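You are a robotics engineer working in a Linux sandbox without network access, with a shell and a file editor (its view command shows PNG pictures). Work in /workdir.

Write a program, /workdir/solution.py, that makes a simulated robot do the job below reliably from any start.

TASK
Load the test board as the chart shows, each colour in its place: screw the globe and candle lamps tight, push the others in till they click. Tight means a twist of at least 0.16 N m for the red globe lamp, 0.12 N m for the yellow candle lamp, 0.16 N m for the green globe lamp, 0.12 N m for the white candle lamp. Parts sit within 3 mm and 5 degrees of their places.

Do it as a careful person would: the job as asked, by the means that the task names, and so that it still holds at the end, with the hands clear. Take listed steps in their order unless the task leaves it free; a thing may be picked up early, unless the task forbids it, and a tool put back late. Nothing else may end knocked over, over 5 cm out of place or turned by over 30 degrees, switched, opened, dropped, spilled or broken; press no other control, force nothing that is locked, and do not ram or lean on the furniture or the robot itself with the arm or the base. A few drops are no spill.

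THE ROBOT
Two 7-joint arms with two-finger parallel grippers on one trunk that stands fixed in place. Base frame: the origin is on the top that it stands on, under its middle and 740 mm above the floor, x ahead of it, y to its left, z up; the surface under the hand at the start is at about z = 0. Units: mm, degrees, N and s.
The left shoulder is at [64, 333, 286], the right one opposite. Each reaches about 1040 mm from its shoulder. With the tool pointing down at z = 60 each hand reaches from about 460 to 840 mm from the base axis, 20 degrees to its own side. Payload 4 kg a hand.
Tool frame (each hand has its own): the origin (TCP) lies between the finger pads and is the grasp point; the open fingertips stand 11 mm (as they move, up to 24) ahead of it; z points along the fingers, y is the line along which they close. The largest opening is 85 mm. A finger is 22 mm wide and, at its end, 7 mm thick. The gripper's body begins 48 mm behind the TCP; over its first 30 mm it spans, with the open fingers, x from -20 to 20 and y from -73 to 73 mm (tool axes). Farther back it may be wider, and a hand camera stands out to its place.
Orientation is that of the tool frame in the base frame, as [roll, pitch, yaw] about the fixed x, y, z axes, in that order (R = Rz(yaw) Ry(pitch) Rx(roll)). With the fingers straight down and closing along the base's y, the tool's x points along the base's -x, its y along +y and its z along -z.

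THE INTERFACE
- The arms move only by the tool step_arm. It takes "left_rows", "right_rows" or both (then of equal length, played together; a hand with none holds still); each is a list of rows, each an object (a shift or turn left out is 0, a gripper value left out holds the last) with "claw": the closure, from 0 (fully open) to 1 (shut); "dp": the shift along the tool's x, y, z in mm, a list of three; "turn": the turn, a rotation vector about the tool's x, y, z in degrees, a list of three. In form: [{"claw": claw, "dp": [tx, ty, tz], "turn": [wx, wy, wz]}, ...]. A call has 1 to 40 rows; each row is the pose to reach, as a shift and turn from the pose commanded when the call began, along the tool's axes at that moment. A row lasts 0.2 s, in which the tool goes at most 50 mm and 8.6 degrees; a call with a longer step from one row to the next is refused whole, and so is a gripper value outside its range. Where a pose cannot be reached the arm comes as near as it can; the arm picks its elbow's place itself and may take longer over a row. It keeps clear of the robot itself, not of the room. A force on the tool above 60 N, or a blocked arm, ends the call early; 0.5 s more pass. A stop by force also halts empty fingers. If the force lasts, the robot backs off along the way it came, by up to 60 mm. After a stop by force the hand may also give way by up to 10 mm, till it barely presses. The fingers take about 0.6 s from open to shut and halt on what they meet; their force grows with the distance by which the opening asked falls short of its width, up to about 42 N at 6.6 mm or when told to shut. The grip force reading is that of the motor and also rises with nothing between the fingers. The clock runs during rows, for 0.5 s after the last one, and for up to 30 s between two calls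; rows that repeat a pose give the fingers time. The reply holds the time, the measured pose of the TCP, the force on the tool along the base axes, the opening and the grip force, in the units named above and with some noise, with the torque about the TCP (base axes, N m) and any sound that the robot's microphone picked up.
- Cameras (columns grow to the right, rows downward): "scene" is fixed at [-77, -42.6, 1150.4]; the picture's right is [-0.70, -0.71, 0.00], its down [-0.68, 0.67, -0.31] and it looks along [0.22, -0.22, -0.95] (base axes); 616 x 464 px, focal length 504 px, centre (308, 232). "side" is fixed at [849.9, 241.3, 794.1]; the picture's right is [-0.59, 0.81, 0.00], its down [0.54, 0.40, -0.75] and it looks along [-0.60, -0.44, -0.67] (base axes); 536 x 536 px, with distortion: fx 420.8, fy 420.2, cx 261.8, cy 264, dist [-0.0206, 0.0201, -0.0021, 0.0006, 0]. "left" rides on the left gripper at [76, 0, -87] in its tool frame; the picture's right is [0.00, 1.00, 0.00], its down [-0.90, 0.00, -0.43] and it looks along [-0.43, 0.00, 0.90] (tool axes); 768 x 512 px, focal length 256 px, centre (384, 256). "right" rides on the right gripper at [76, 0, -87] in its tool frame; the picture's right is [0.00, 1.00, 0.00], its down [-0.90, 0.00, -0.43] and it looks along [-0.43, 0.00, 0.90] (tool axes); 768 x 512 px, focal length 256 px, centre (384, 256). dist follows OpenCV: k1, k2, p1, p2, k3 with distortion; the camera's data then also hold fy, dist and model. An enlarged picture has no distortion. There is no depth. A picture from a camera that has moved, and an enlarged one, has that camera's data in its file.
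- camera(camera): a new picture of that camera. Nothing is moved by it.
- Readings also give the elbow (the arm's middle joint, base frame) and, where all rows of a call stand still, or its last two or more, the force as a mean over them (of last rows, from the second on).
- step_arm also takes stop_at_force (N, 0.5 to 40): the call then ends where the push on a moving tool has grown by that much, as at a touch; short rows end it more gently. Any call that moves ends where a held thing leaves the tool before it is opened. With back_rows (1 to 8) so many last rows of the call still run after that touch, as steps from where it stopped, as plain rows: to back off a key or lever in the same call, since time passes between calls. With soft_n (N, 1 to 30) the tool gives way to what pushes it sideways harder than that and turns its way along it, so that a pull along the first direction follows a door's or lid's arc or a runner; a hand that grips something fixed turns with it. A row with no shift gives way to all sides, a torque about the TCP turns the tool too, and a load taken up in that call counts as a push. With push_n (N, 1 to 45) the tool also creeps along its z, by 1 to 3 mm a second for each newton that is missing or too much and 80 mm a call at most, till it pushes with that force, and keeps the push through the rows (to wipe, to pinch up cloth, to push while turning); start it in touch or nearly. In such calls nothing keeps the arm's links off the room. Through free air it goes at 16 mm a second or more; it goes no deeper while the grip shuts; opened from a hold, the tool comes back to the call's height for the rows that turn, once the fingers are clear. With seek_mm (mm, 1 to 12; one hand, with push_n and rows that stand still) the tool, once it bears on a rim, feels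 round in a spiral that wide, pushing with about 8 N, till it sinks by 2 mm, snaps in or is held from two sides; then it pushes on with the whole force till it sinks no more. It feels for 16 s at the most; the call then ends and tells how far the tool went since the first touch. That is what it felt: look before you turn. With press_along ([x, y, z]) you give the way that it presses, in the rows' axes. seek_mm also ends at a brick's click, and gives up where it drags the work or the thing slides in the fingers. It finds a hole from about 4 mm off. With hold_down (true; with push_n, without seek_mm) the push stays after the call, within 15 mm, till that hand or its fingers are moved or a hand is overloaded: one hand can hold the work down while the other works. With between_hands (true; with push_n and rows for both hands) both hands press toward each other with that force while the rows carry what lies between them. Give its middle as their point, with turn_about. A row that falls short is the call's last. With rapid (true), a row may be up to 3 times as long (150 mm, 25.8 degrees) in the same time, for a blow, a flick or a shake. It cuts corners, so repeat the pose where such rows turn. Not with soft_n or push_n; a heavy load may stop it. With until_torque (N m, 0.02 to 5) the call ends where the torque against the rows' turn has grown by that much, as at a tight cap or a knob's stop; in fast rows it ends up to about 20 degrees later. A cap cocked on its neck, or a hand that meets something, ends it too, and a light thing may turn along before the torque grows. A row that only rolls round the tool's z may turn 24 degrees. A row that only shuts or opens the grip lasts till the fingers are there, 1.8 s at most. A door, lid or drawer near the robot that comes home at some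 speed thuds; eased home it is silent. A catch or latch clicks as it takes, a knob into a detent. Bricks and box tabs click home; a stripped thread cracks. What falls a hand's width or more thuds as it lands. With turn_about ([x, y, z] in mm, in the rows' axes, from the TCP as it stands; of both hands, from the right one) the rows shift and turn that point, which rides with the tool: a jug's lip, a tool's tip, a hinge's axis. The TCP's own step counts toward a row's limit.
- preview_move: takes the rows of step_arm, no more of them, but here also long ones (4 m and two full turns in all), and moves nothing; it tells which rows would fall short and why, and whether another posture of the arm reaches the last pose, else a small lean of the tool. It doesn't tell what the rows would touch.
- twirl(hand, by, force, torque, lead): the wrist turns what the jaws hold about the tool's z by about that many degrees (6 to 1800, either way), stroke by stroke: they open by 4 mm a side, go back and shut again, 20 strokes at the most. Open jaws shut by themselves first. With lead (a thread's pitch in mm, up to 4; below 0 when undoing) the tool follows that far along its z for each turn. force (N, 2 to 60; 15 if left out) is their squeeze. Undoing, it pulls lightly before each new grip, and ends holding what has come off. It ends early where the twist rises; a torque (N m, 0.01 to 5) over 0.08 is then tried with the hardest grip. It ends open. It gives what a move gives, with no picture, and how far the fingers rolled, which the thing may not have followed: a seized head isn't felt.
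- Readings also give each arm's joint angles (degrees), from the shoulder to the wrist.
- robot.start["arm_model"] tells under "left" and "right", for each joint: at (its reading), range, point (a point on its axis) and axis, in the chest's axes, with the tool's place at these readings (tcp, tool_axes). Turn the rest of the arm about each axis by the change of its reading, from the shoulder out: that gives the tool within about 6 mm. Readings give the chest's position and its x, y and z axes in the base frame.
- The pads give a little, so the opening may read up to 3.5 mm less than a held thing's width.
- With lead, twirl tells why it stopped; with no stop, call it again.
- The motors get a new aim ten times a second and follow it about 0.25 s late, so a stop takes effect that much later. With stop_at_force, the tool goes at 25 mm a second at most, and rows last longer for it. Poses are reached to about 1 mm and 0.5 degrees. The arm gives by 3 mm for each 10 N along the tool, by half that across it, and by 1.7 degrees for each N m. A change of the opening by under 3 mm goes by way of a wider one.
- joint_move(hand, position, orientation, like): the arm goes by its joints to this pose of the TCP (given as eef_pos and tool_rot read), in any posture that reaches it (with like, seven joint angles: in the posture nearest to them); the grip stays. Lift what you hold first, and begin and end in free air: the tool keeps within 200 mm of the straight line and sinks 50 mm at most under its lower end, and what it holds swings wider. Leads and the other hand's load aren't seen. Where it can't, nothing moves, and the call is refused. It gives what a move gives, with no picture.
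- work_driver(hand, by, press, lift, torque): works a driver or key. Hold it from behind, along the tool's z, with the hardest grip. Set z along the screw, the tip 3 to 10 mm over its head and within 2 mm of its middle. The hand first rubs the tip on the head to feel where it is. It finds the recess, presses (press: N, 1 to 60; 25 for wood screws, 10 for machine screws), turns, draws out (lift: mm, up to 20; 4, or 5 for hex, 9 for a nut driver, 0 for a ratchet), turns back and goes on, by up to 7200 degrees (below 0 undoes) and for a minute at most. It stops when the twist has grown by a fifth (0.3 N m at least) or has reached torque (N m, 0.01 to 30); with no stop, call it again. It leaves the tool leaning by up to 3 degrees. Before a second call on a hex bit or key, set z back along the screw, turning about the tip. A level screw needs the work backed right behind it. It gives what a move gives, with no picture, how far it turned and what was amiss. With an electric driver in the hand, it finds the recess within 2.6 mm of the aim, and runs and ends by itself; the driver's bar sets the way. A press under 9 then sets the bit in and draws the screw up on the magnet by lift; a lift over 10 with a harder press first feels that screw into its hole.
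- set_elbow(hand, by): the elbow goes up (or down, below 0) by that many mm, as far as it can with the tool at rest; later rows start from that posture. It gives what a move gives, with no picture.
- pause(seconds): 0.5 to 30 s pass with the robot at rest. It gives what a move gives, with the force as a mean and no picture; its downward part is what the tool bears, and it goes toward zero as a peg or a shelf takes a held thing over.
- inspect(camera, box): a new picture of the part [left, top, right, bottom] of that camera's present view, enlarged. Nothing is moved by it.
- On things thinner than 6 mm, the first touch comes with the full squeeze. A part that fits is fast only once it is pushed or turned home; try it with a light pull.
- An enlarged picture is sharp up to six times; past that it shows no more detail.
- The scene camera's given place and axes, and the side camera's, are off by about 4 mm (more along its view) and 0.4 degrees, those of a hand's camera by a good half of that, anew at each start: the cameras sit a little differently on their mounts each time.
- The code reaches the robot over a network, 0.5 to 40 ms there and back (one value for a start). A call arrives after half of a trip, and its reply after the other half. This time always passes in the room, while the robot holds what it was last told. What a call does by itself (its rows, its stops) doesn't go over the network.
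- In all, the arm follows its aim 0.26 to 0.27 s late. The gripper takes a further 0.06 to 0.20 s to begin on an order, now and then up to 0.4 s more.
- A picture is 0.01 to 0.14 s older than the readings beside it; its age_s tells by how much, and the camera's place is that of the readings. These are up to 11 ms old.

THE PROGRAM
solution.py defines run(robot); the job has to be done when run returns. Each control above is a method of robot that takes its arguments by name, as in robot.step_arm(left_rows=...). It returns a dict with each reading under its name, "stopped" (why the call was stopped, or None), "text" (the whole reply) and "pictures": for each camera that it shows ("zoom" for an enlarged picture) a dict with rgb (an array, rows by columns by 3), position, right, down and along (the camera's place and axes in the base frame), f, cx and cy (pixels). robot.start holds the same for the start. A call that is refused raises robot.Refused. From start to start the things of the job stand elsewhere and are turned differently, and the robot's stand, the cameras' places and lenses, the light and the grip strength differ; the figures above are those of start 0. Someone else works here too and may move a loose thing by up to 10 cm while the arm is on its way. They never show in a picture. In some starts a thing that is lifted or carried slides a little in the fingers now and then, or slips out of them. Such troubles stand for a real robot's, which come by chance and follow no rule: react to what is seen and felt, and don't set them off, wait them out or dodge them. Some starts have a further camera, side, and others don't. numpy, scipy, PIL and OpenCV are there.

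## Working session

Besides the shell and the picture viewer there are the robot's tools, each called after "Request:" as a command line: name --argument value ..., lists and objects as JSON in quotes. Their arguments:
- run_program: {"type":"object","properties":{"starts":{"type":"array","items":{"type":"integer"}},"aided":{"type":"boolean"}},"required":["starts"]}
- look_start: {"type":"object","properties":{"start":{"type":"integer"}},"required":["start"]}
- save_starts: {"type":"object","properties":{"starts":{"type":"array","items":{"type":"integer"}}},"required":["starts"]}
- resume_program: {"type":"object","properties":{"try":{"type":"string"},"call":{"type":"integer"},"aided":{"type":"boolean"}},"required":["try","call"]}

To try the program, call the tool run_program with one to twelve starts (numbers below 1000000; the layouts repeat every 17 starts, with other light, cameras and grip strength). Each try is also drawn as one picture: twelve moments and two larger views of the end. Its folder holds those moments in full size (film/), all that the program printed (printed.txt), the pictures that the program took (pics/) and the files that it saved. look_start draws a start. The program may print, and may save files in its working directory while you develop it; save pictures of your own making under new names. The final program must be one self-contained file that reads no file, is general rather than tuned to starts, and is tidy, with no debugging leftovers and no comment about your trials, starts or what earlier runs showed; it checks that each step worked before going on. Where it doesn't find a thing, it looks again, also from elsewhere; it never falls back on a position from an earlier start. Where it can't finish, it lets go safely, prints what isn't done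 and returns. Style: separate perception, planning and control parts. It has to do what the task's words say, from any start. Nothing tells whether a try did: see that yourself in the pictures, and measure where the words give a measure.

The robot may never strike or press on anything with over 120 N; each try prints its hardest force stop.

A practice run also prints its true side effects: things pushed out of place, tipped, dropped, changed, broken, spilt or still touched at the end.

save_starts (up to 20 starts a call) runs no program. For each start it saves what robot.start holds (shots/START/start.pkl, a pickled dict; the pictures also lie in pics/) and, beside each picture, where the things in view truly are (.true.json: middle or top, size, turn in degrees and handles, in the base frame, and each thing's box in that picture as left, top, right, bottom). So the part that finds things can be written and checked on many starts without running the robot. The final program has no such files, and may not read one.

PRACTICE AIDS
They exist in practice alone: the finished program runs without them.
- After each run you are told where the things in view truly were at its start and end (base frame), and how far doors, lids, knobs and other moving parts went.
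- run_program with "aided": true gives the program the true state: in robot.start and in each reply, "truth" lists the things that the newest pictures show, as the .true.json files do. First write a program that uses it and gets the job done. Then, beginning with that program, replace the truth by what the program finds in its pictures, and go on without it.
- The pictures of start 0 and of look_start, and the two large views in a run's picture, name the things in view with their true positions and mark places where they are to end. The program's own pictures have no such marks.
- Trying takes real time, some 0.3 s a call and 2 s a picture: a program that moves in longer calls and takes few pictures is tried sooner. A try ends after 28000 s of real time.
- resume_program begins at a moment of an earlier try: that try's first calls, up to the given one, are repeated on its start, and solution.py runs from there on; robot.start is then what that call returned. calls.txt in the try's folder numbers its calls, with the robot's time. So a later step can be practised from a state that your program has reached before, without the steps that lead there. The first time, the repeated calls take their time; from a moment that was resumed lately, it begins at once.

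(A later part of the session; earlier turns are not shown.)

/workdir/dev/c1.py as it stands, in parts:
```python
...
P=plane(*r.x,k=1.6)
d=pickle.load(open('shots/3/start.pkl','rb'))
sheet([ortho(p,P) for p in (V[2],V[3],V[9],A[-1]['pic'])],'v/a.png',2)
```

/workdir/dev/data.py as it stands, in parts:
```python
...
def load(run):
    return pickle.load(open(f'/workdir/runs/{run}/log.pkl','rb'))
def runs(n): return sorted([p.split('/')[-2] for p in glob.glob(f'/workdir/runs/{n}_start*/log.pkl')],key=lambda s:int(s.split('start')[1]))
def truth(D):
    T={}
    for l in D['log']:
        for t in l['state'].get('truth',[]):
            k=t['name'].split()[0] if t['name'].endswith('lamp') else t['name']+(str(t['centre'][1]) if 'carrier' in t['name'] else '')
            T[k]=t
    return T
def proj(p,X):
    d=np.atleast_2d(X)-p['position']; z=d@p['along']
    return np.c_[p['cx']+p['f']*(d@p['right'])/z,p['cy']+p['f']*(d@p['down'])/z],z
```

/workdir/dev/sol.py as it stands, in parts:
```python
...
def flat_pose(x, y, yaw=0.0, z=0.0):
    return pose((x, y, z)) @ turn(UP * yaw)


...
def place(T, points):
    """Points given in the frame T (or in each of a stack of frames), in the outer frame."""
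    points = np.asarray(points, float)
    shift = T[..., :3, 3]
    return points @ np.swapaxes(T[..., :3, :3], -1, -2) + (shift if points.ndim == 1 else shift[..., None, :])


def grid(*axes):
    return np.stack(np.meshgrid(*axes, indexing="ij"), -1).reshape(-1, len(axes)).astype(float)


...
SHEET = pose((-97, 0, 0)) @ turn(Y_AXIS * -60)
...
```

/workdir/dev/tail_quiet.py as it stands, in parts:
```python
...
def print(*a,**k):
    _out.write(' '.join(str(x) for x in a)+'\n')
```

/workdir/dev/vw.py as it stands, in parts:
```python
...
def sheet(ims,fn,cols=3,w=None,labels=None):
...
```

```bash
cd /workdir && cat dev/build.sh dev/tail_quiet.py dev/tail_survey.py dev/data.py dev/vw.py dev/t2.py
```

```text
#!/bin/bash
# usage: dev/build.sh [dev tail files]
cd /workdir; cat src/*.py "$@" > solution.py; cat src/*.py > dev/sol.py; python -c "import ast;ast.parse(open('/workdir/solution.py').read())"; wc -l solution.py
_out=open('dev.txt','w',buffering=1)
def print(*a,**k):
    _out.write(' '.join(str(x) for x in a)+'\n')
import pickle, time
def run(robot):
    readings=dict(robot.start); hands={s:Hand(robot,s,readings) for s in SIDES}; models={s:ArmModel(robot.start,s) for s in SIDES}
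    world=World(); log=[]
    def pic(cam,tag,box=None):
        o=robot.camera(camera=cam) if box is None else robot.inspect(camera=cam,box=box)
        readings.update(o); log.append(dict(tag=tag,cam=cam,box=box,pic=list(o['pictures'].values())[0],state={k:v for k,v in readings.items() if k not in('pictures','arm_model')}))
    def go(s,T):
        h=hands[s]; t=time.process_time(); r=Router(world,models,s,hands[SIDES[s=='left']].read('joint angles')).route(h.state,T); t=time.process_time()-t
        if r is None: print('no route',s,T[:3,3].round()); return False
        ok=h.can_follow(r[0]); t0=readings['t']
        try: h.travel(r[0])
        except Setback as e: print(e)
        print(s,T[:3,3].round(),len(r[0]),ok,'dt',round(readings['t']-t0,1),'cpu',round(t,2),'qerr',np.abs(h.read('joint angles')-r[1]).max().round(),'perr',norm(h.tool[:3,3]-T[:3,3]).round(1),'drop',models[s].elbow_drop(h.read('joint angles')).round())
        return True
    for s in SIDES:
        h=hands[s]; h.travel(sweep(h.tool,raised(h.tool,SURVEY_HEIGHT-h.tool[2,3])))
    for c in SIDES+('scene',): pic(c,'s0')
    th=readings['truth']+robot.start['truth']; cr=[t for t in th if 'crate' in t['name']]
    by=cr[0]['centre'][1]+460 if cr else np.mean([t['centre'][1] for t in th if 'carrier' in t['name']])
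    by=round(by/50)*50; world.board=flat_pose(287,by)
    def clamp(s,p):
        m=models[s]; d=np.array(p,float)-m.foot; r=norm(d[:2]); d[:2]*=np.clip(r,270,630)/r; return m.foot+d
    for s,sg in (('right',-1),('left',1)):
        m=models[s]
        for i,(x,dy,z,roll) in enumerate([(330,480,340,90),(400,420,340,0),(260,300,340,-90),(300,130,340,0),(290,60,190,90),(290,130,190,-90),(300,500,340,-90)]):
            if go(s,m.upright(clamp(s,(x,by+sg*dy,z)),roll*sg)): pic(s,'s%d'%(i+1))
            if m.elbow_drop(hands[s].read('joint angles'))>35: hands[s].call('set_elbow',hand=s,by=300); print('elbow',m.elbow_drop(hands[s].read('joint angles')).round())
    pic('scene','end')
    pickle.dump(dict(log=log,arm_model=robot.start['arm_model'],start={k:v for k,v in robot.start.items() if k!='pictures'},by=by),open('log.pkl','wb'))
    for rows in ([dict(dp=[20,0,0],turn=[0,0,15])],[dict(dp=[2,0,0],turn=[0,0,15])],[dict(dp=[0.5,0,0],turn=[0,0,15])],[dict(turn=[.5,0,15])]):
        try: robot.step_arm(left_rows=rows); print('ok',rows)
        except robot.Refused: print('refused',rows)
import sys; sys.path.insert(0,'/workdir/dev')
import pickle,glob,json,re,time
import numpy as np, cv2
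from vw import sheet
def load(run):
    return pickle.load(open(f'/workdir/runs/{run}/log.pkl','rb'))
def runs(n): return sorted([p.split('/')[-2] for p in glob.glob(f'/workdir/runs/{n}_start*/log.pkl')],key=lambda s:int(s.split('start')[1]))
def truth(D):
    T={}
    for l in D['log']:
        for t in l['state'].get('truth',[]):
            k=t['name'].split()[0] if t['name'].endswith('lamp') else t['name']+(str(t['centre'][1]) if 'carrier' in t['name'] else '')
            T[k]=t
    return T
def proj(p,X):
    d=np.atleast_2d(X)-p['position']; z=d@p['along']
    return np.c_[p['cx']+p['f']*(d@p['right'])/z,p['cy']+p['f']*(d@p['down'])/z],z
import pickle,numpy as np,cv2,sys
def sheet(ims,fn,cols=3,w=None,labels=None):
    out=[]
    for i,im in enumerate(ims):
        im=np.ascontiguousarray(im)
        if im.ndim==2: im=cv2.cvtColor(im,cv2.COLOR_GRAY2RGB)
        if w: im=cv2.resize(im,(w,int(w*im.shape[0]/im.shape[1])),interpolation=cv2.INTER_AREA)
        else: im=im.copy()
        if labels: cv2.putText(im,str(labels[i]),(5,18),0,0.6,(255,255,0),2)
        out.append(im)
    H=max(i.shape[0] for i in out);W=max(i.shape[1] for i in out)
    out=[np.pad(i,((0,H-i.shape[0]),(0,W-i.shape[1]),(0,0))) for i in out]
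    while len(out)%cols: out.append(out[0]*0)
    cv2.imwrite(fn,np.vstack([np.hstack(out[i:i+cols]) for i in range(0,len(out),cols)])[:,:,::-1])
import sys; sys.path.insert(0,'dev')
from vw import *
from xlib import *
from scipy.optimize import least_squares
from scipy.ndimage import map_coordinates, gaussian_filter
L=pickle.load(open('runs/004_start0/log.pkl','rb'))
S=[l['pic'] for l in L if l['tag'].startswith('board')]
G=[gaussian_filter(p['rgb'].astype(float).mean(2),0.7) for p in S]
names='black pink blue purple orange teal red yellow green white'.split()
init=[[248.5,-101,48,12,19],[248.5,-160,44,9,13],[248.5,-220,47,11,14],[248.5,-280,44,9,13],[248.5,-340,47,11,14],[248.5,-400,48,12,19],[323.5,-126,51,20,20],[323.5,-209,47,14,14],[323.5,-292.5,51,20,20],[323.5,-375,47,14,14]]
def outline(k,q):
    x,y,z,a,b=q
    if k<6:
        t=np.linspace(-.8,.8,9); o=np.ones(9)
        P=np.r_[np.c_[a*o,b*t],np.c_[-a*o,b*t],np.c_[a*t,b*o],np.c_[a*t,-b*o]]
        N=np.r_[np.c_[o,0*o],np.c_[-o,0*o],np.c_[0*o,o],np.c_[0*o,-o]]
    else:
        t=np.linspace(0,2*np.pi,36,endpoint=False); N=np.c_[np.cos(t),np.sin(t)]; P=N*a
    return np.c_[P+[x,y],np.full(len(P),z)],np.c_[-N[:,1],N[:,0],np.zeros(len(P))],np.c_[N,np.zeros(len(P))]
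def pj(p,c,X):
    Rc=np.c_[p['right'],p['down'],p['along']]
    Y=(X-p['position'])@Rc-c[:3]; Y=Y@Rot.from_rotvec(c[3:],degrees=True).as_matrix()
    return np.c_[p['cx']+p['f']*Y[:,0]/Y[:,2],p['cy']+p['f']*Y[:,1]/Y[:,2]],Y[:,2]
v=np.r_[np.zeros(6),np.ravel(init)]
for it,rng in enumerate([4,3,2,1.5,1,.8,.8]):
    obs=[]
    for i,p in enumerate(S):
        for k in range(10):
            P,T,N=outline(k,v[6+5*k:11+5*k]); u,z=pj(p,v[:6],P); t=pj(p,v[:6],P+T*.1)[0]-u; nn=pj(p,v[:6],P+N*.1)[0]-u
            n=np.c_[t[:,1],-t[:,0]]; n/=np.linalg.norm(n,axis=1)[:,None]; n*=np.sign((n*nn).sum(1))[:,None]
            r=max(1.5,rng*p['f']/z.mean()); s=np.arange(-r,r+.01,.25)
            ok=(u[:,0]>r+2)&(u[:,0]<766-r)&(u[:,1]>r+2)&(u[:,1]<510-r)
            if ok.mean()<.9: continue
            Q=u[:,None]+s[None,:,None]*n[:,None]
            f=lambda Q: map_coordinates(G[i],[Q[...,1],Q[...,0]],order=1)
            g=f(Q-.5*n[:,None])-f(Q+.5*n[:,None]); j=g.argmax(1); ok&=(g.max(1)>15)&(j>0)&(j<len(s)-1)
            obs.append((i,k,ok,u+s[j][:,None]*n+0.5,n))
    def res(v):
        out=[v[:3]/20,v[3:6]/2]
        for i,k,ok,e,n in obs:
            u=pj(S[i],v[:6],outline(k,v[6+5*k:11+5*k])[0])[0]+0.5; out.append(((u-e)*n).sum(1)[ok])
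        return np.concatenate(out)
    r=least_squares(res,v,loss='soft_l1',f_scale=.5,max_nfev=8); v=r.x
    print(it,np.median(abs(r.fun)),r.fun.std(),v[:6].round(2))
for k in range(10): print(names[k],v[6+5*k:11+5*k].round(2))
ims=[]
for i in (3,7,10,13):
    im=S[i]['rgb'].copy()
    for k in range(10):
        for u in pj(S[i],v[:6],outline(k,v[6+5*k:11+5*k])[0])[0]: cv2.circle(im,tuple(np.round(u).astype(int)),1,(255,0,0),-1)
    ims.append(im)
sheet(ims,'v/a.png',2)
np.save('dev/board0.npy',v)
```

```bash
cd /workdir && python - <<'E'
import sys; sys.path.insert(0,'dev')
from data import *
D=load('009_start4')
print([(l['tag'],l['cam']) for l in D['log']])
L=[l for l in D['log']]
sheet([l['pic']['rgb'] for l in L[:9]],'v/a.png',3,w=660,labels=[l['tag']+l['cam'] for l in L[:9]])
sheet([l['pic']['rgb'] for l in L[9:]],'v/b.png',3,w=660,labels=[l['tag']+l['cam'] for l in L[9:]])
print(truth(D)['red'])
print(L[0]['pic'].keys(), L[2]['pic'].keys())
E
```

```text
[('s0', 'left'), ('s0', 'right'), ('s0', 'scene'), ('s1', 'right'), ('s2', 'right'), ('s3', 'right'), ('s4', 'right'), ('s5', 'right'), ('s6', 'right'), ('s7', 'right'), ('s1', 'left'), ('s2', 'left'), ('s3', 'left'), ('s4', 'left'), ('s5', 'left'), ('s6', 'left'), ('s7', 'left'), ('end', 'scene')]
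{'name': 'red globe lamp', 'centre': [402.0, -296.0, 44.0], 'size': [49.0, 49.0, 88.0], 'yaw': 64.0, 'tilt': 0, 'foot_top_z': [0.0, 88.0]}
dict_keys(['position', 'right', 'down', 'along', 'f', 'cx', 'cy', 'age_s', 'rgb']) dict_keys(['position', 'right', 'down', 'along', 'f', 'cx', 'cy', 'age_s', 'rgb'])
```

View /workdir/v/a.png

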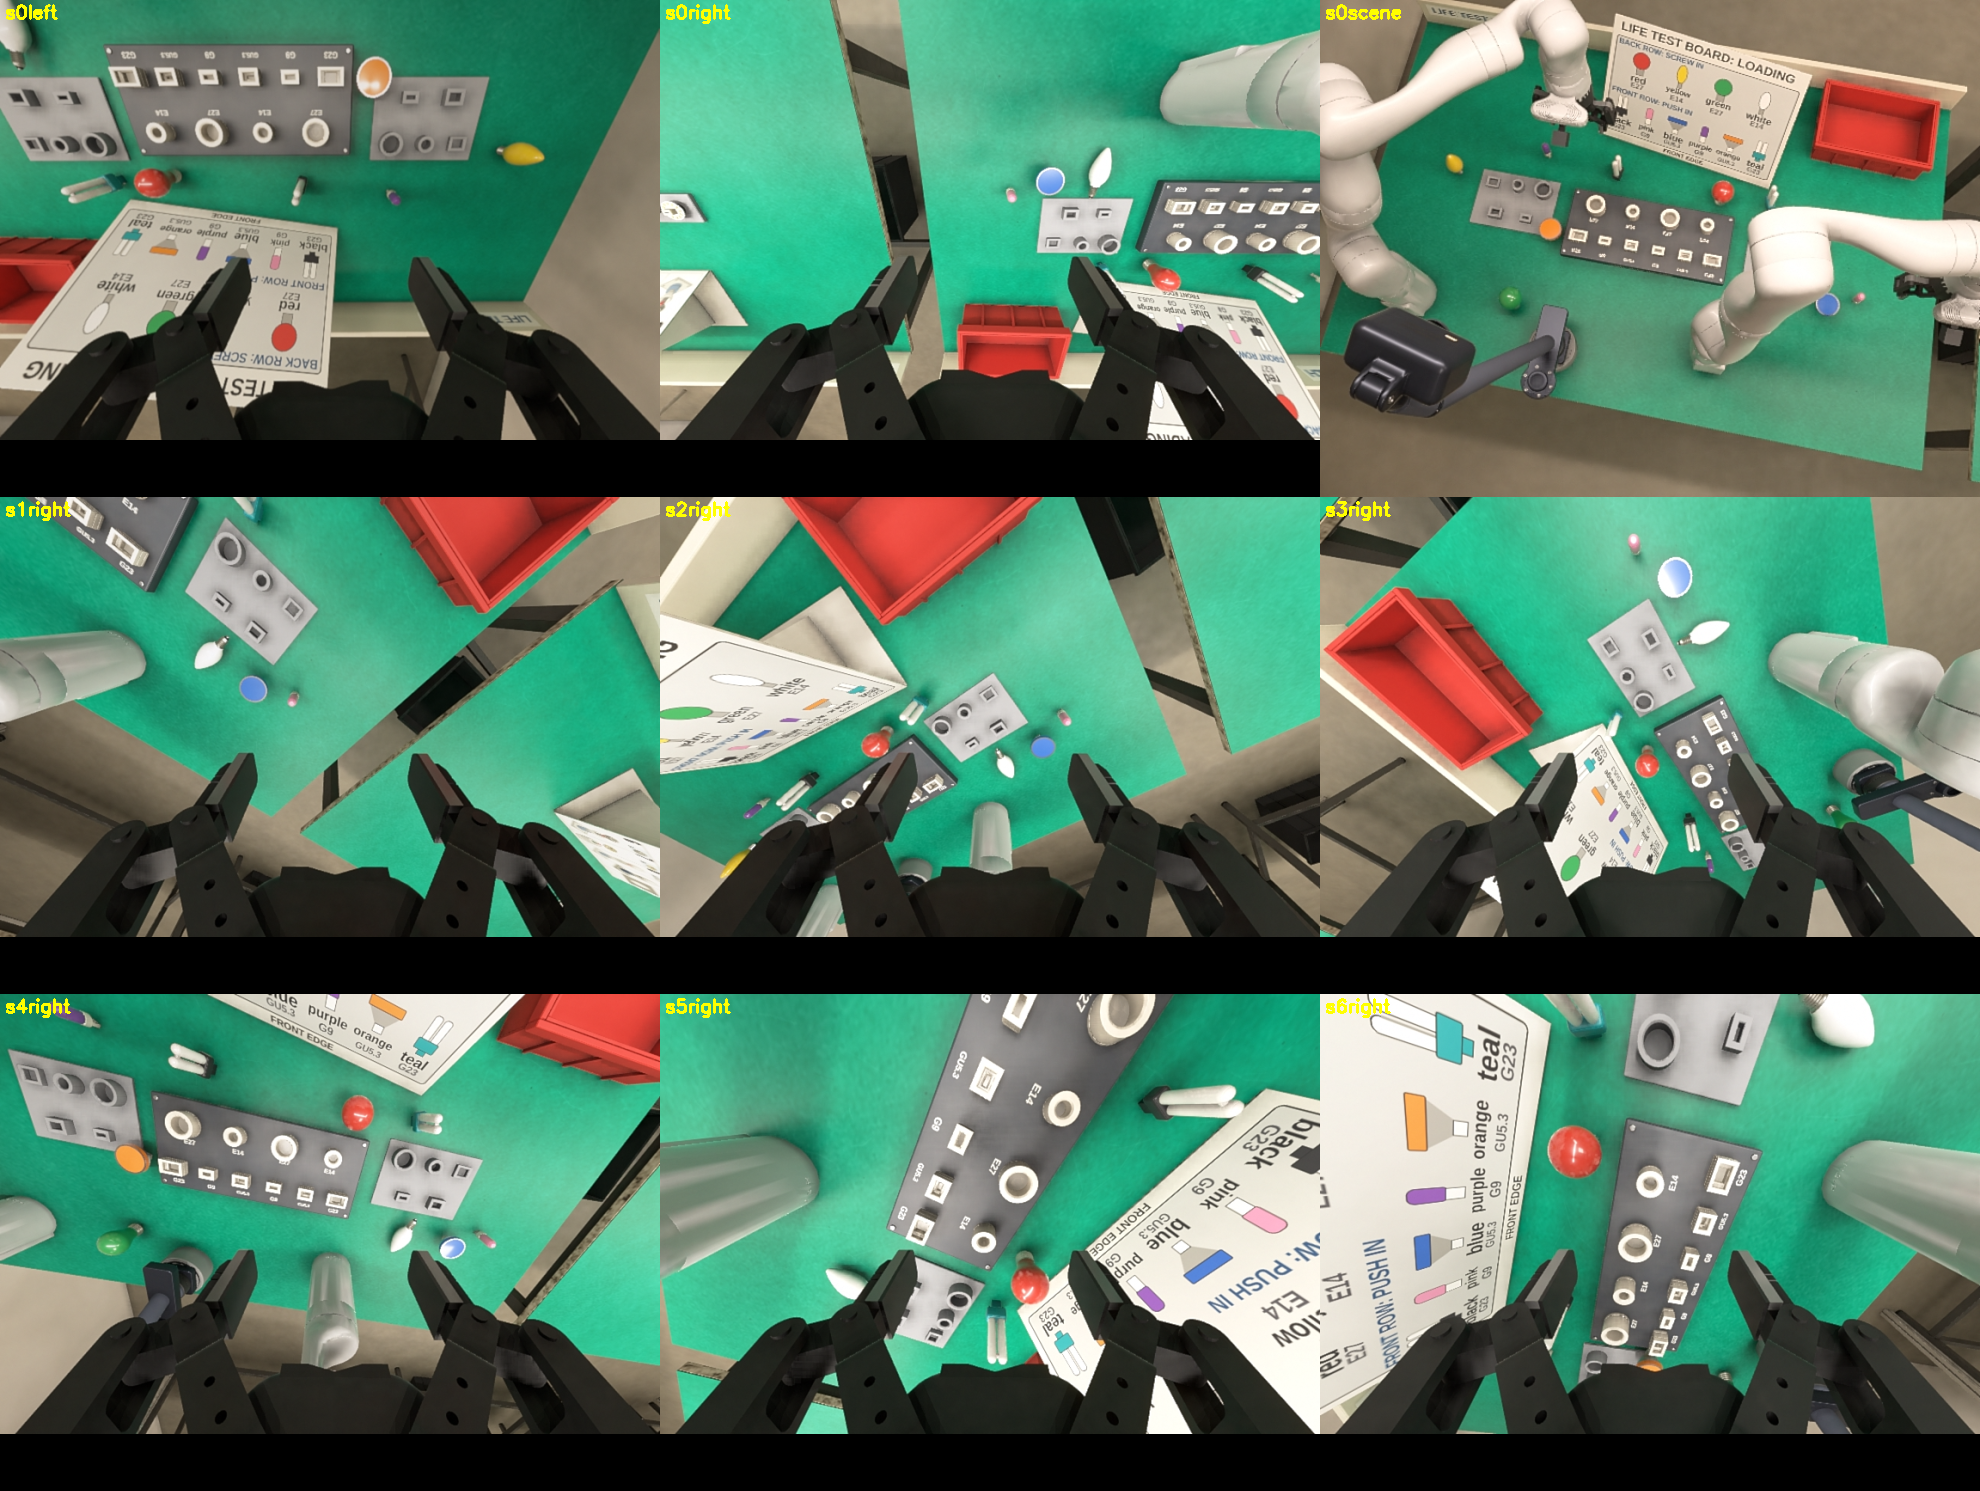

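View /workdir/v/b.png

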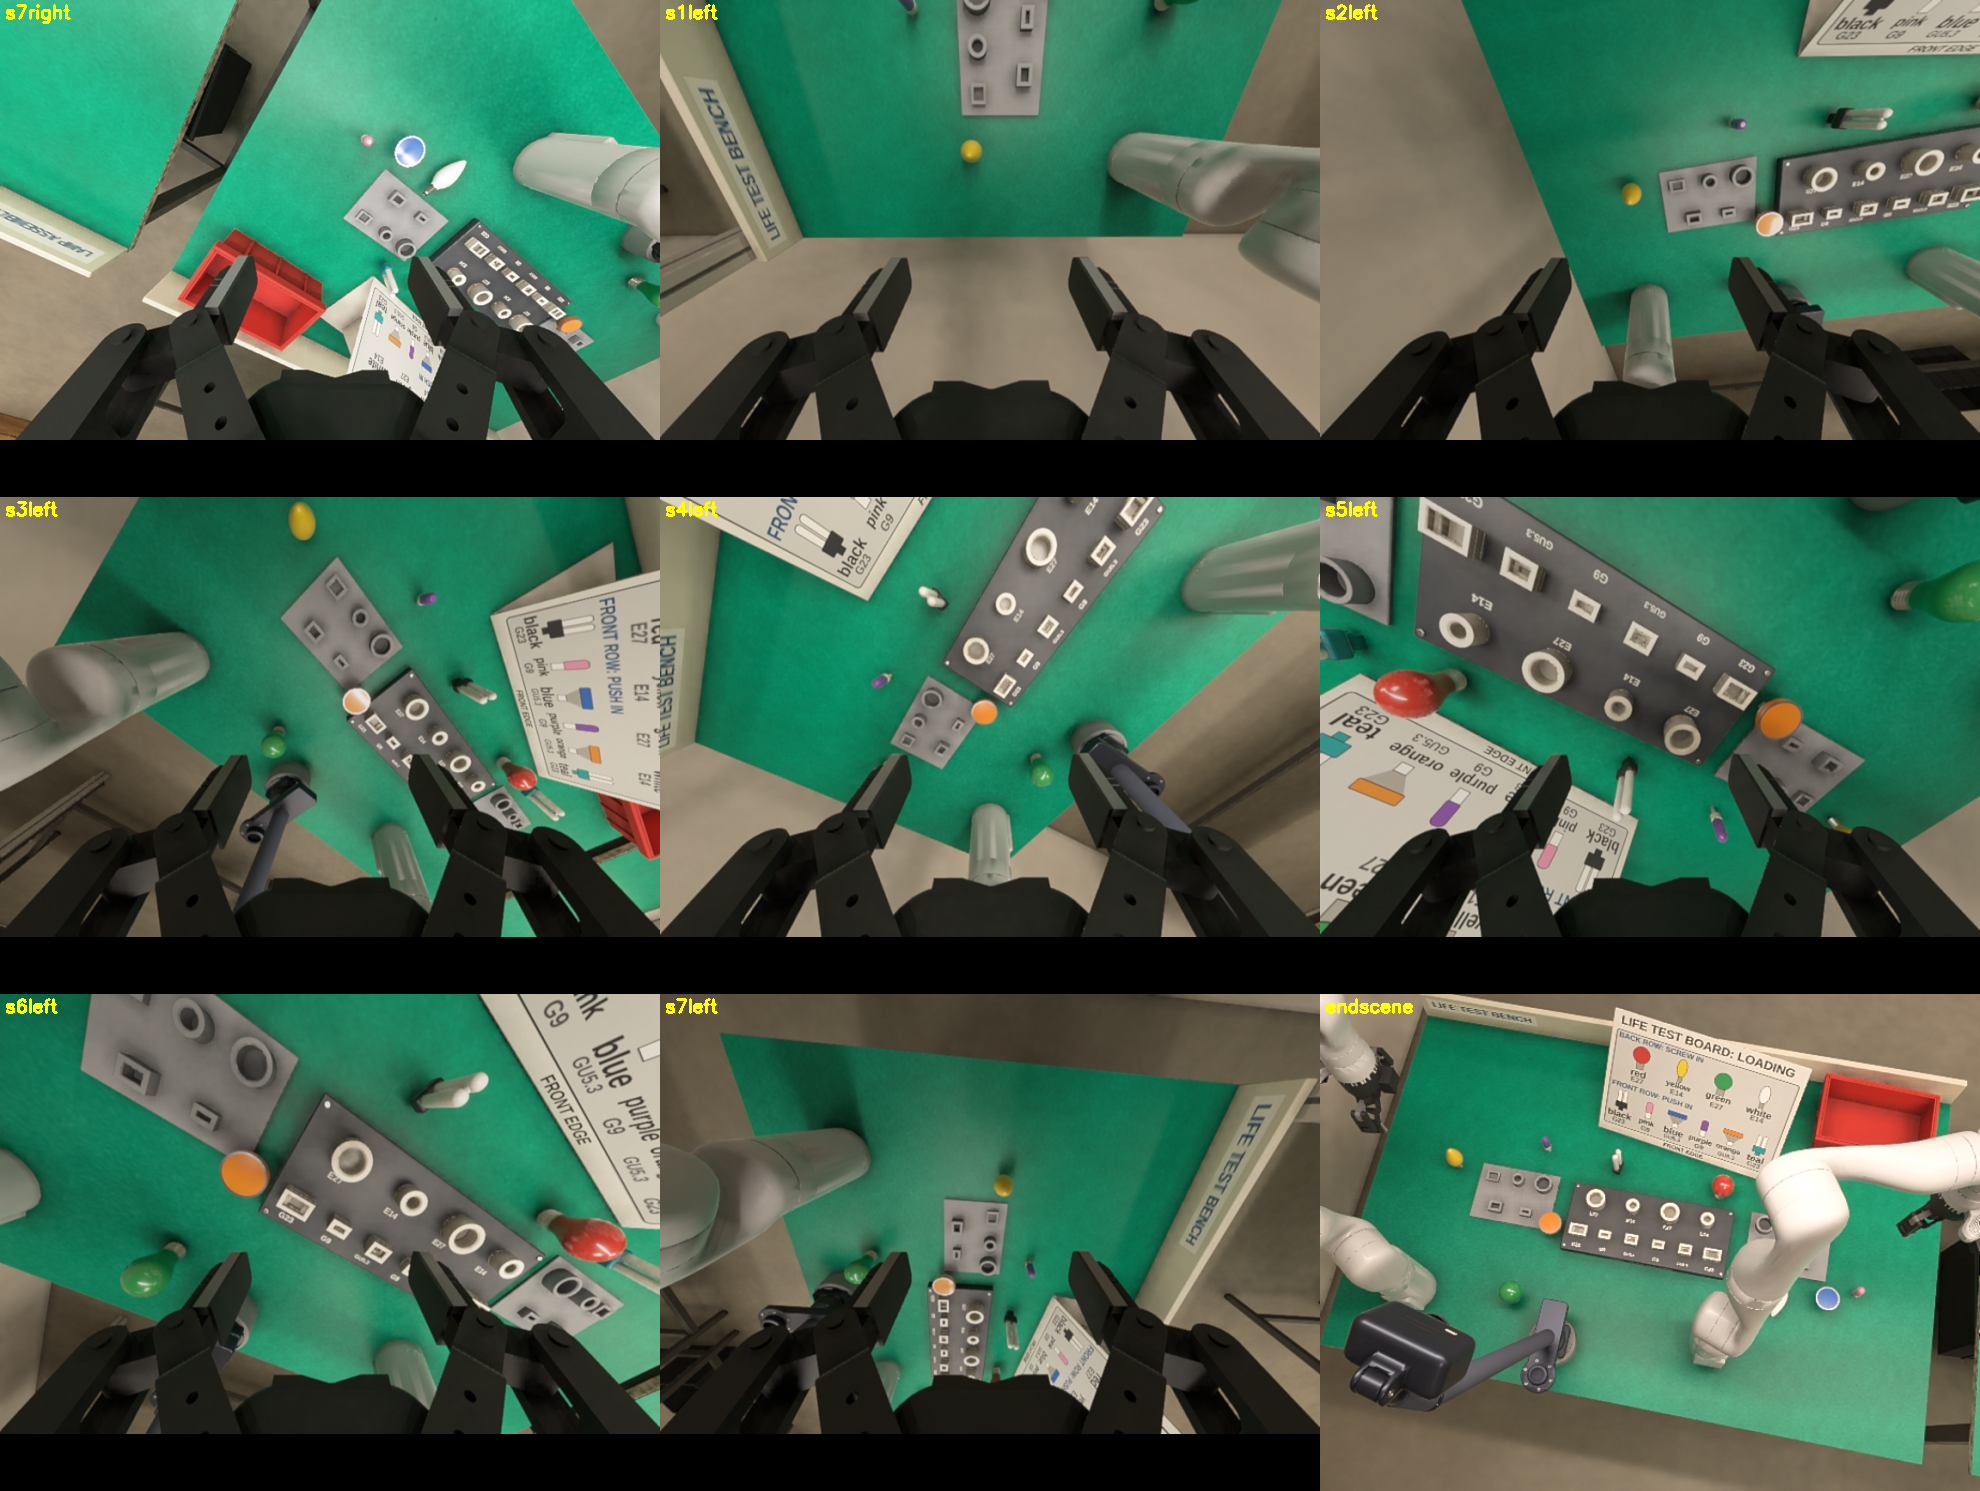

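```bash
cd /workdir && cat > dev/p1.py <<'E'
from data import *
from sol import *
np.set_printoptions(precision=2,suppress=True,linewidth=200)
for r in runs('009'):
    D=load(r); by=D['by']; B=flat_pose(286.9,by); T=truth(D)
    for cam in ('left','right','scene'):
        acc={k:[] for k in('board','sock','mat','carrier','paper')}
        for l in D['log']:
            if l['cam']!=cam: continue
            p=l['pic']; im=p['rgb']/255.
            def s(X):
                u,z=proj(p,X); ok=(z>0)&(u[:,0]>0)&(u[:,0]<im.shape[1]-1)&(u[:,1]>0)&(u[:,1]<(270 if cam!='scene' else 460))
                return im[u[ok,1].astype(int),u[ok,0].astype(int)]
            acc['board']+=list(s(place(B,grid([-3,3],np.arange(-170,170,10),[22]))))
            acc['mat']+=list(s(place(B,grid(np.arange(-200,200,10),np.arange(-550,550,10),[0]))))
            for k,t in T.items():
                if 'carrier' in k: acc['carrier']+=list(s(place(flat_pose(*t['centre'][:2],t['yaw']),grid(np.arange(-80,80,10),[0],[6]))))
                if 'chart' in k: acc['paper']+=list(s(place(flat_pose(*t['centre'][:2],t['yaw']+90)@SHEET,grid(np.arange(20,280,10),np.arange(-190,190,10),[0]))))
        o=r[4:]+' '+cam.ljust(6)
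        for k in ('mat','board','carrier','paper'):
            if len(acc[k]):
                m=np.median(acc[k],0); h=cv2.cvtColor(m.astype(np.float32)[None,None],cv2.COLOR_RGB2HSV)[0,0]
                o+=f' {k} h{h[0]:3.0f} s{h[1]:.2f} v{h[2]:.2f} |'
        print(o)
E
cd dev && python p1.py
```

```text
start1 left   mat h159 s0.56 v0.58 | board h 10 s0.05 v0.50 | carrier h 22 s0.05 v0.69 | paper h 37 s0.09 v0.89 |
start1 right  mat h158 s0.55 v0.61 | board h330 s0.03 v0.43 | carrier h 12 s0.03 v0.71 | paper h 40 s0.09 v0.80 |
start1 scene  mat h159 s0.46 v0.55 | board h227 s0.04 v0.40 | carrier h222 s0.03 v0.60 | paper h 71 s0.03 v0.80 |
start3 left   mat h156 s0.52 v0.48 | board h 24 s0.08 v0.48 | carrier h 28 s0.09 v0.56 | paper h 37 s0.13 v0.74 |
start3 right  mat h151 s0.51 v0.56 | board h 30 s0.08 v0.39 | carrier h 29 s0.11 v0.71 | paper h 38 s0.15 v0.80 |
start3 scene  mat h155 s0.46 v0.56 | board h120 s0.01 v0.44 | carrier h 73 s0.03 v0.63 | paper h 56 s0.08 v0.75 |
start4 left   mat h155 s0.55 v0.47 | board h 27 s0.10 v0.44 | carrier h 32 s0.10 v0.59 | paper h 42 s0.12 v0.75 |
start4 right  mat h157 s0.55 v0.68 | board h  0 s0.01 v0.47 | carrier h 30 s0.03 v0.80 | paper h 45 s0.07 v0.93 |
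start4 scene  mat h150 s0.49 v0.55 | board h 25 s0.11 v0.43 | carrier h 31 s0.14 v0.64 | paper h 32 s0.17 v0.86 |
start5 left   mat h157 s0.50 v0.53 | board h 20 s0.04 v0.54 | carrier h 25 s0.06 v0.63 | paper h 39 s0.07 v0.84 |
start5 right  mat h156 s0.51 v0.60 | board h  0 s0.01 v0.44 | carrier h 30 s0.02 v0.72 | paper h 44 s0.08 v0.83 |
start5 scene  mat h159 s0.56 v0.53 | board h192 s0.03 v0.38 | carrier h 90 s0.01 v0.66 | paper h 60 s0.06 v0.77 |
start6 left   mat h156 s0.54 v0.51 | board h 30 s0.04 v0.40 | carrier h 34 s0.05 v0.60 | paper h 45 s0.08 v0.84 |
start6 right  mat h157 s0.55 v0.61 | board h 30 s0.02 v0.45 | carrier h 37 s0.04 v0.71 | paper h 49 s0.08 v0.82 |
start6 scene  mat h158 s0.46 v0.69 | board h220 s0.02 v0.49 | carrier h 90 s0.01 v0.77 | paper h 60 s0.05 v0.99 |
start8 left   mat h155 s0.52 v0.64 | board h 35 s0.08 v0.62 | carrier h 36 s0.10 v0.71 | paper h 41 s0.10 v0.97 |
start8 right  mat h155 s0.52 v0.71 | board h 60 s0.01 v0.47 | carrier h 33 s0.05 v0.85 | paper h 50 s0.07 v0.98 |
start8 scene  mat h159 s0.46 v0.60 | board h210 s0.02 v0.51 | carrier h 15 s0.06 v0.68 | paper h 66 s0.05 v0.85 |
start9 left   mat h156 s0.50 v0.59 | board h 18 s0.07 v0.55 | carrier h 27 s0.08 v0.71 | paper h 36 s0.11 v0.90 |
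start9 right  mat h153 s0.54 v0.51 | board h 22 s0.09 v0.37 | carrier h 28 s0.09 v0.64 | paper h 40 s0.14 v0.65 |
start9 scene  mat h156 s0.51 v0.58 | board h180 s0.01 v0.43 | carrier h 60 s0.01 v0.67 | paper h 51 s0.07 v0.80 |
start11 left   mat h157 s0.55 v0.56 | board h 30 s0.04 v0.54 | carrier h 37 s0.14 v0.67 | paper h 49 s0.08 v0.85 |
start11 right  mat h156 s0.51 v0.57 | board h340 s0.03 v0.41 | carrier h 16 s0.06 v0.71 | paper h 36 s0.09 v0.84 |
start11 scene  mat h154 s0.54 v0.53 | board h 22 s0.08 v0.39 | carrier h 27 s0.10 v0.64 | paper h 36 s0.14 v0.83 |
start12 left   mat h164 s0.54 v0.58 | board h210 s0.09 v0.60 | carrier h212 s0.07 v0.69 | paper h180 s0.03 v0.87 |
start12 right  mat h158 s0.53 v0.61 | board h220 s0.03 v0.42 | carrier h210 s0.01 v0.71 | paper h 54 s0.05 v0.84 |
start12 scene  mat h157 s0.49 v0.47 | board h189 s0.08 v0.36 | carrier h167 s0.05 v0.56 | paper h 87 s0.06 v0.72 |
start14 left   mat h160 s0.55 v0.52 | board h180 s0.02 v0.49 | carrier h180 s0.01 v0.59 | paper h 73 s0.04 v0.78 |
start14 right  mat h156 s0.51 v0.53 | board h280 s0.02 v0.35 | carrier h 30 s0.03 v0.55 | paper h 38 s0.09 v0.78 |
start14 scene  mat h154 s0.54 v0.49 | board h 30 s0.02 v0.36 | carrier h 43 s0.05 v0.55 | paper h 46 s0.12 v0.72 |
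start15 left   mat h156 s0.53 v0.45 | board h 48 s0.05 v0.42 | carrier h 44 s0.04 v0.51 | paper h 47 s0.10 v0.72 |
start15 right  mat h152 s0.49 v0.53 | board h 27 s0.05 v0.37 | carrier h 27 s0.06 v0.64 | paper h 41 s0.13 v0.77 |
start15 scene  mat h156 s0.50 v0.56 | board h  0 s0.02 v0.42 | carrier h 20 s0.05 v0.62 | paper h 38 s0.12 v0.83 |
start16 left   mat h160 s0.56 v0.54 | board h  0 s0.01 v0.47 | carrier h 30 s0.01 v0.66 | paper h 47 s0.07 v0.84 |
start16 right  mat h158 s0.55 v0.57 | board h220 s0.03 v0.42 | carrier h 90 s0.01 v0.69 | paper h 60 s0.06 v0.80 |
start16 scene  mat h159 s0.56 v0.53 | board h227 s0.04 v0.41 | carrier h200 s0.02 v0.63 | paper h 60 s0.04 v0.76 |
```

```bash
cd /workdir && python - <<'E'
import pickle,glob,json
import numpy as np
for f in sorted(glob.glob('shots/*/start.pkl'),key=lambda s:int(s.split('/')[1])):
    s=pickle.load(open(f,'rb'))
    o=f.split('/')[1].ljust(6)
    for k,p in s['pictures'].items(): o+=f" {k}:{p['rgb'].shape[:2]} f{p['f']:.0f} c{p['cx']:.0f},{p['cy']:.0f} {'D' if 'dist' in p else ''}{p.get('model','')}"
    ly=set()
    for j in glob.glob(f.replace('start.pkl','')+'**/*.true.json',recursive=True):
        d=json.load(open(j)); d=d if isinstance(d,list) else d.get('things',d)
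        for t in d:
            if isinstance(t,dict) and t['name'].endswith('lamp') and (t.get('tilt',0)>0 or t['foot_top_z'][0]>1): ly.add((t['name'][:-5],t.get('tilt'),tuple(t['centre'])))
    print(o,ly)
E
```

```text
0      scene:(464, 616) f504 c308,232  right:(512, 768) f256 c384,256  left:(512, 768) f256 c384,256  side:(536, 536) f421 c262,264 Dradial {('red globe', 0, (322.0, -505.0, 50.0))}
1      scene:(464, 616) f367 c308,232  right:(512, 768) f256 c384,256  left:(512, 768) f256 c384,256  side:(536, 536) f556 c262,264 Dradial {('pink capsule', 56, (294.0, -343.0, 27.0))}
2      scene:(464, 616) f498 c308,232  right:(512, 768) f256 c384,256  left:(512, 768) f256 c384,256  side:(536, 536) f477 c262,264 Dradial {('red globe', 0, (319.0, -446.0, 50.0))}
3      scene:(464, 616) f536 c308,232  right:(512, 768) f256 c384,256  left:(512, 768) f256 c384,256  side:(536, 536) f555 c262,264 Dradial {('green globe', 84, (271.0, 442.0, 22.0))}
4      scene:(464, 616) f637 c308,232  right:(512, 768) f256 c384,256  left:(512, 768) f256 c384,256  side:(536, 536) f382 c262,264 Dradial {('white candle', 96, (191.0, -461.0, 18.0))}
5      scene:(464, 616) f637 c308,232  right:(512, 768) f256 c384,256  left:(512, 768) f256 c384,256  side:(536, 536) f591 c262,264 Dradial {('orange spot', 0, (234.0, 437.0, 30.0)), ('black tube', 93, (428.0, 284.0, 8.0)), ('pink capsule', 0, (212.0, -97.0, 35.0))}
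6      scene:(464, 616) f537 c308,232  right:(512, 768) f256 c384,256  left:(512, 768) f256 c384,256  side:(536, 536) f416 c262,264 Dradial set()
7      scene:(464, 616) f432 c308,232  right:(512, 768) f256 c384,256  left:(512, 768) f256 c384,256  side:(536, 536) f710 c262,264 Dradial {('black tube', 0, (264.0, 294.0, 57.0)), ('teal tube', 0, (365.0, -353.0, 57.0)), ('orange spot', 0, (288.0, 451.0, 30.0))}
8      scene:(464, 616) f568 c308,232  right:(512, 768) f256 c384,256  left:(512, 768) f256 c384,256  side:(536, 536) f710 c262,264 Dradial {('red globe', 0, (416.0, -20.0, 50.0)), ('yellow candle', 0, (322.0, 484.0, 53.0))}
9      scene:(464, 616) f554 c308,232  right:(512, 768) f256 c384,256  left:(512, 768) f256 c384,256  side:(536, 536) f580 c262,264 Dradial {('red globe', 58, (337.0, -347.0, 36.0))}
10     scene:(464, 616) f464 c308,232  right:(512, 768) f256 c384,256  left:(512, 768) f256 c384,256  side:(536, 536) f710 c262,264 Dradial {('red globe', 0, (297.0, -179.0, 50.0)), ('blue spot', 0, (205.0, -319.0, 30.0))}
11     scene:(464, 616) f506 c308,232  right:(512, 768) f256 c384,256  left:(512, 768) f256 c384,256  side:(536, 536) f710 c262,264 Dradial {('orange spot', 0, (309.0, 413.0, 30.0)), ('teal tube', 93, (217.0, -155.0, 8.0))}
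12     scene:(464, 616) f508 c308,232  right:(512, 768) f256 c384,256  left:(512, 768) f256 c384,256  side:(536, 536) f513 c262,264 Dradial {('orange spot', 0, (242.0, 557.0, 30.0)), ('red globe', 78, (140.0, 175.0, 20.0))}
13     scene:(464, 616) f312 c308,232  right:(512, 768) f256 c384,256  left:(512, 768) f256 c384,256  side:(536, 536) f468 c262,264 Dradial {('purple capsule', 0, (362.0, 350.0, 35.0))}
14     scene:(464, 616) f462 c308,232  right:(512, 768) f256 c384,256  left:(512, 768) f256 c384,256  side:(536, 536) f642 c262,264 Dradial {('teal tube', 0, (279.0, -194.0, 57.0)), ('black tube', 93, (341.0, 624.0, 8.0))}
15     scene:(464, 616) f488 c308,232  right:(512, 768) f256 c384,256  left:(512, 768) f256 c384,256  side:(536, 536) f710 c262,264 Dradial {('green globe', 78, (422.0, 297.0, 20.0)), ('black tube', 0, (313.0, 351.0, 57.0)), ('blue spot', 0, (320.0, -178.0, 30.0))}
16     scene:(464, 616) f506 c308,232  right:(512, 768) f256 c384,256  left:(512, 768) f256 c384,256  side:(536, 536) f470 c262,264 Dradial {('blue spot', 69, (288.0, -355.0, 17.0))}
17     scene:(464, 616) f451 c308,232  right:(512, 768) f256 c384,256  left:(512, 768) f256 c384,256  side:(536, 536) f414 c262,264 Dradial {('red globe', 0, (322.0, -505.0, 50.0))}
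18     scene:(464, 616) f408 c308,232  right:(512, 768) f256 c384,256  left:(512, 768) f256 c384,256  side:(536, 536) f421 c262,264 Dradial {('pink capsule', 56, (294.0, -343.0, 27.0))}
20     scene:(464, 616) f618 c308,232  right:(512, 768) f256 c384,256  left:(512, 768) f256 c384,256  side:(536, 536) f710 c262,264 Dradial {('green globe', 84, (271.0, 442.0, 22.0))}
21     scene:(464, 616) f467 c308,232  right:(512, 768) f256 c384,256  left:(512, 768) f256 c384,256  side:(536, 536) f477 c262,264 Dradial {('white candle', 96, (192.0, -461.0, 18.0))}
34     scene:(464, 616) f489 c308,232  right:(512, 768) f256 c384,256  left:(512, 768) f256 c384,256  side:(536, 536) f496 c262,264 Dradial {('red globe', 0, (322.0, -505.0, 50.0))}
35     scene:(464, 616) f637 c308,232  right:(512, 768) f256 c384,256  left:(512, 768) f256 c384,256  side:(536, 536) f639 c262,264 Dradial {('pink capsule', 56, (294.0, -343.0, 27.0))}
1000   scene:(464, 616) f407 c308,232  right:(512, 768) f256 c384,256  left:(512, 768) f256 c384,256  side:(536, 536) f524 c262,264 Dradial {('teal tube', 0, (279.0, -194.0, 57.0)), ('black tube', 93, (341.0, 624.0, 8.0))}
5003   scene:(464, 616) f477 c308,232  right:(512, 768) f256 c384,256  left:(512, 768) f256 c384,256  side:(536, 536) f424 c262,264 Dradial {('orange spot', 0, (234.0, 437.0, 30.0)), ('black tube', 93, (428.0, 284.0, 8.0)), ('pink capsule', 0, (212.0, -97.0, 35.0))}
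77777  scene:(464, 616) f451 c308,232  right:(512, 768) f256 c384,256  left:(512, 768) f256 c384,256  side:(536, 536) f710 c262,264 Dradial {('red globe', 0, (319.0, -446.0, 50.0))}
```

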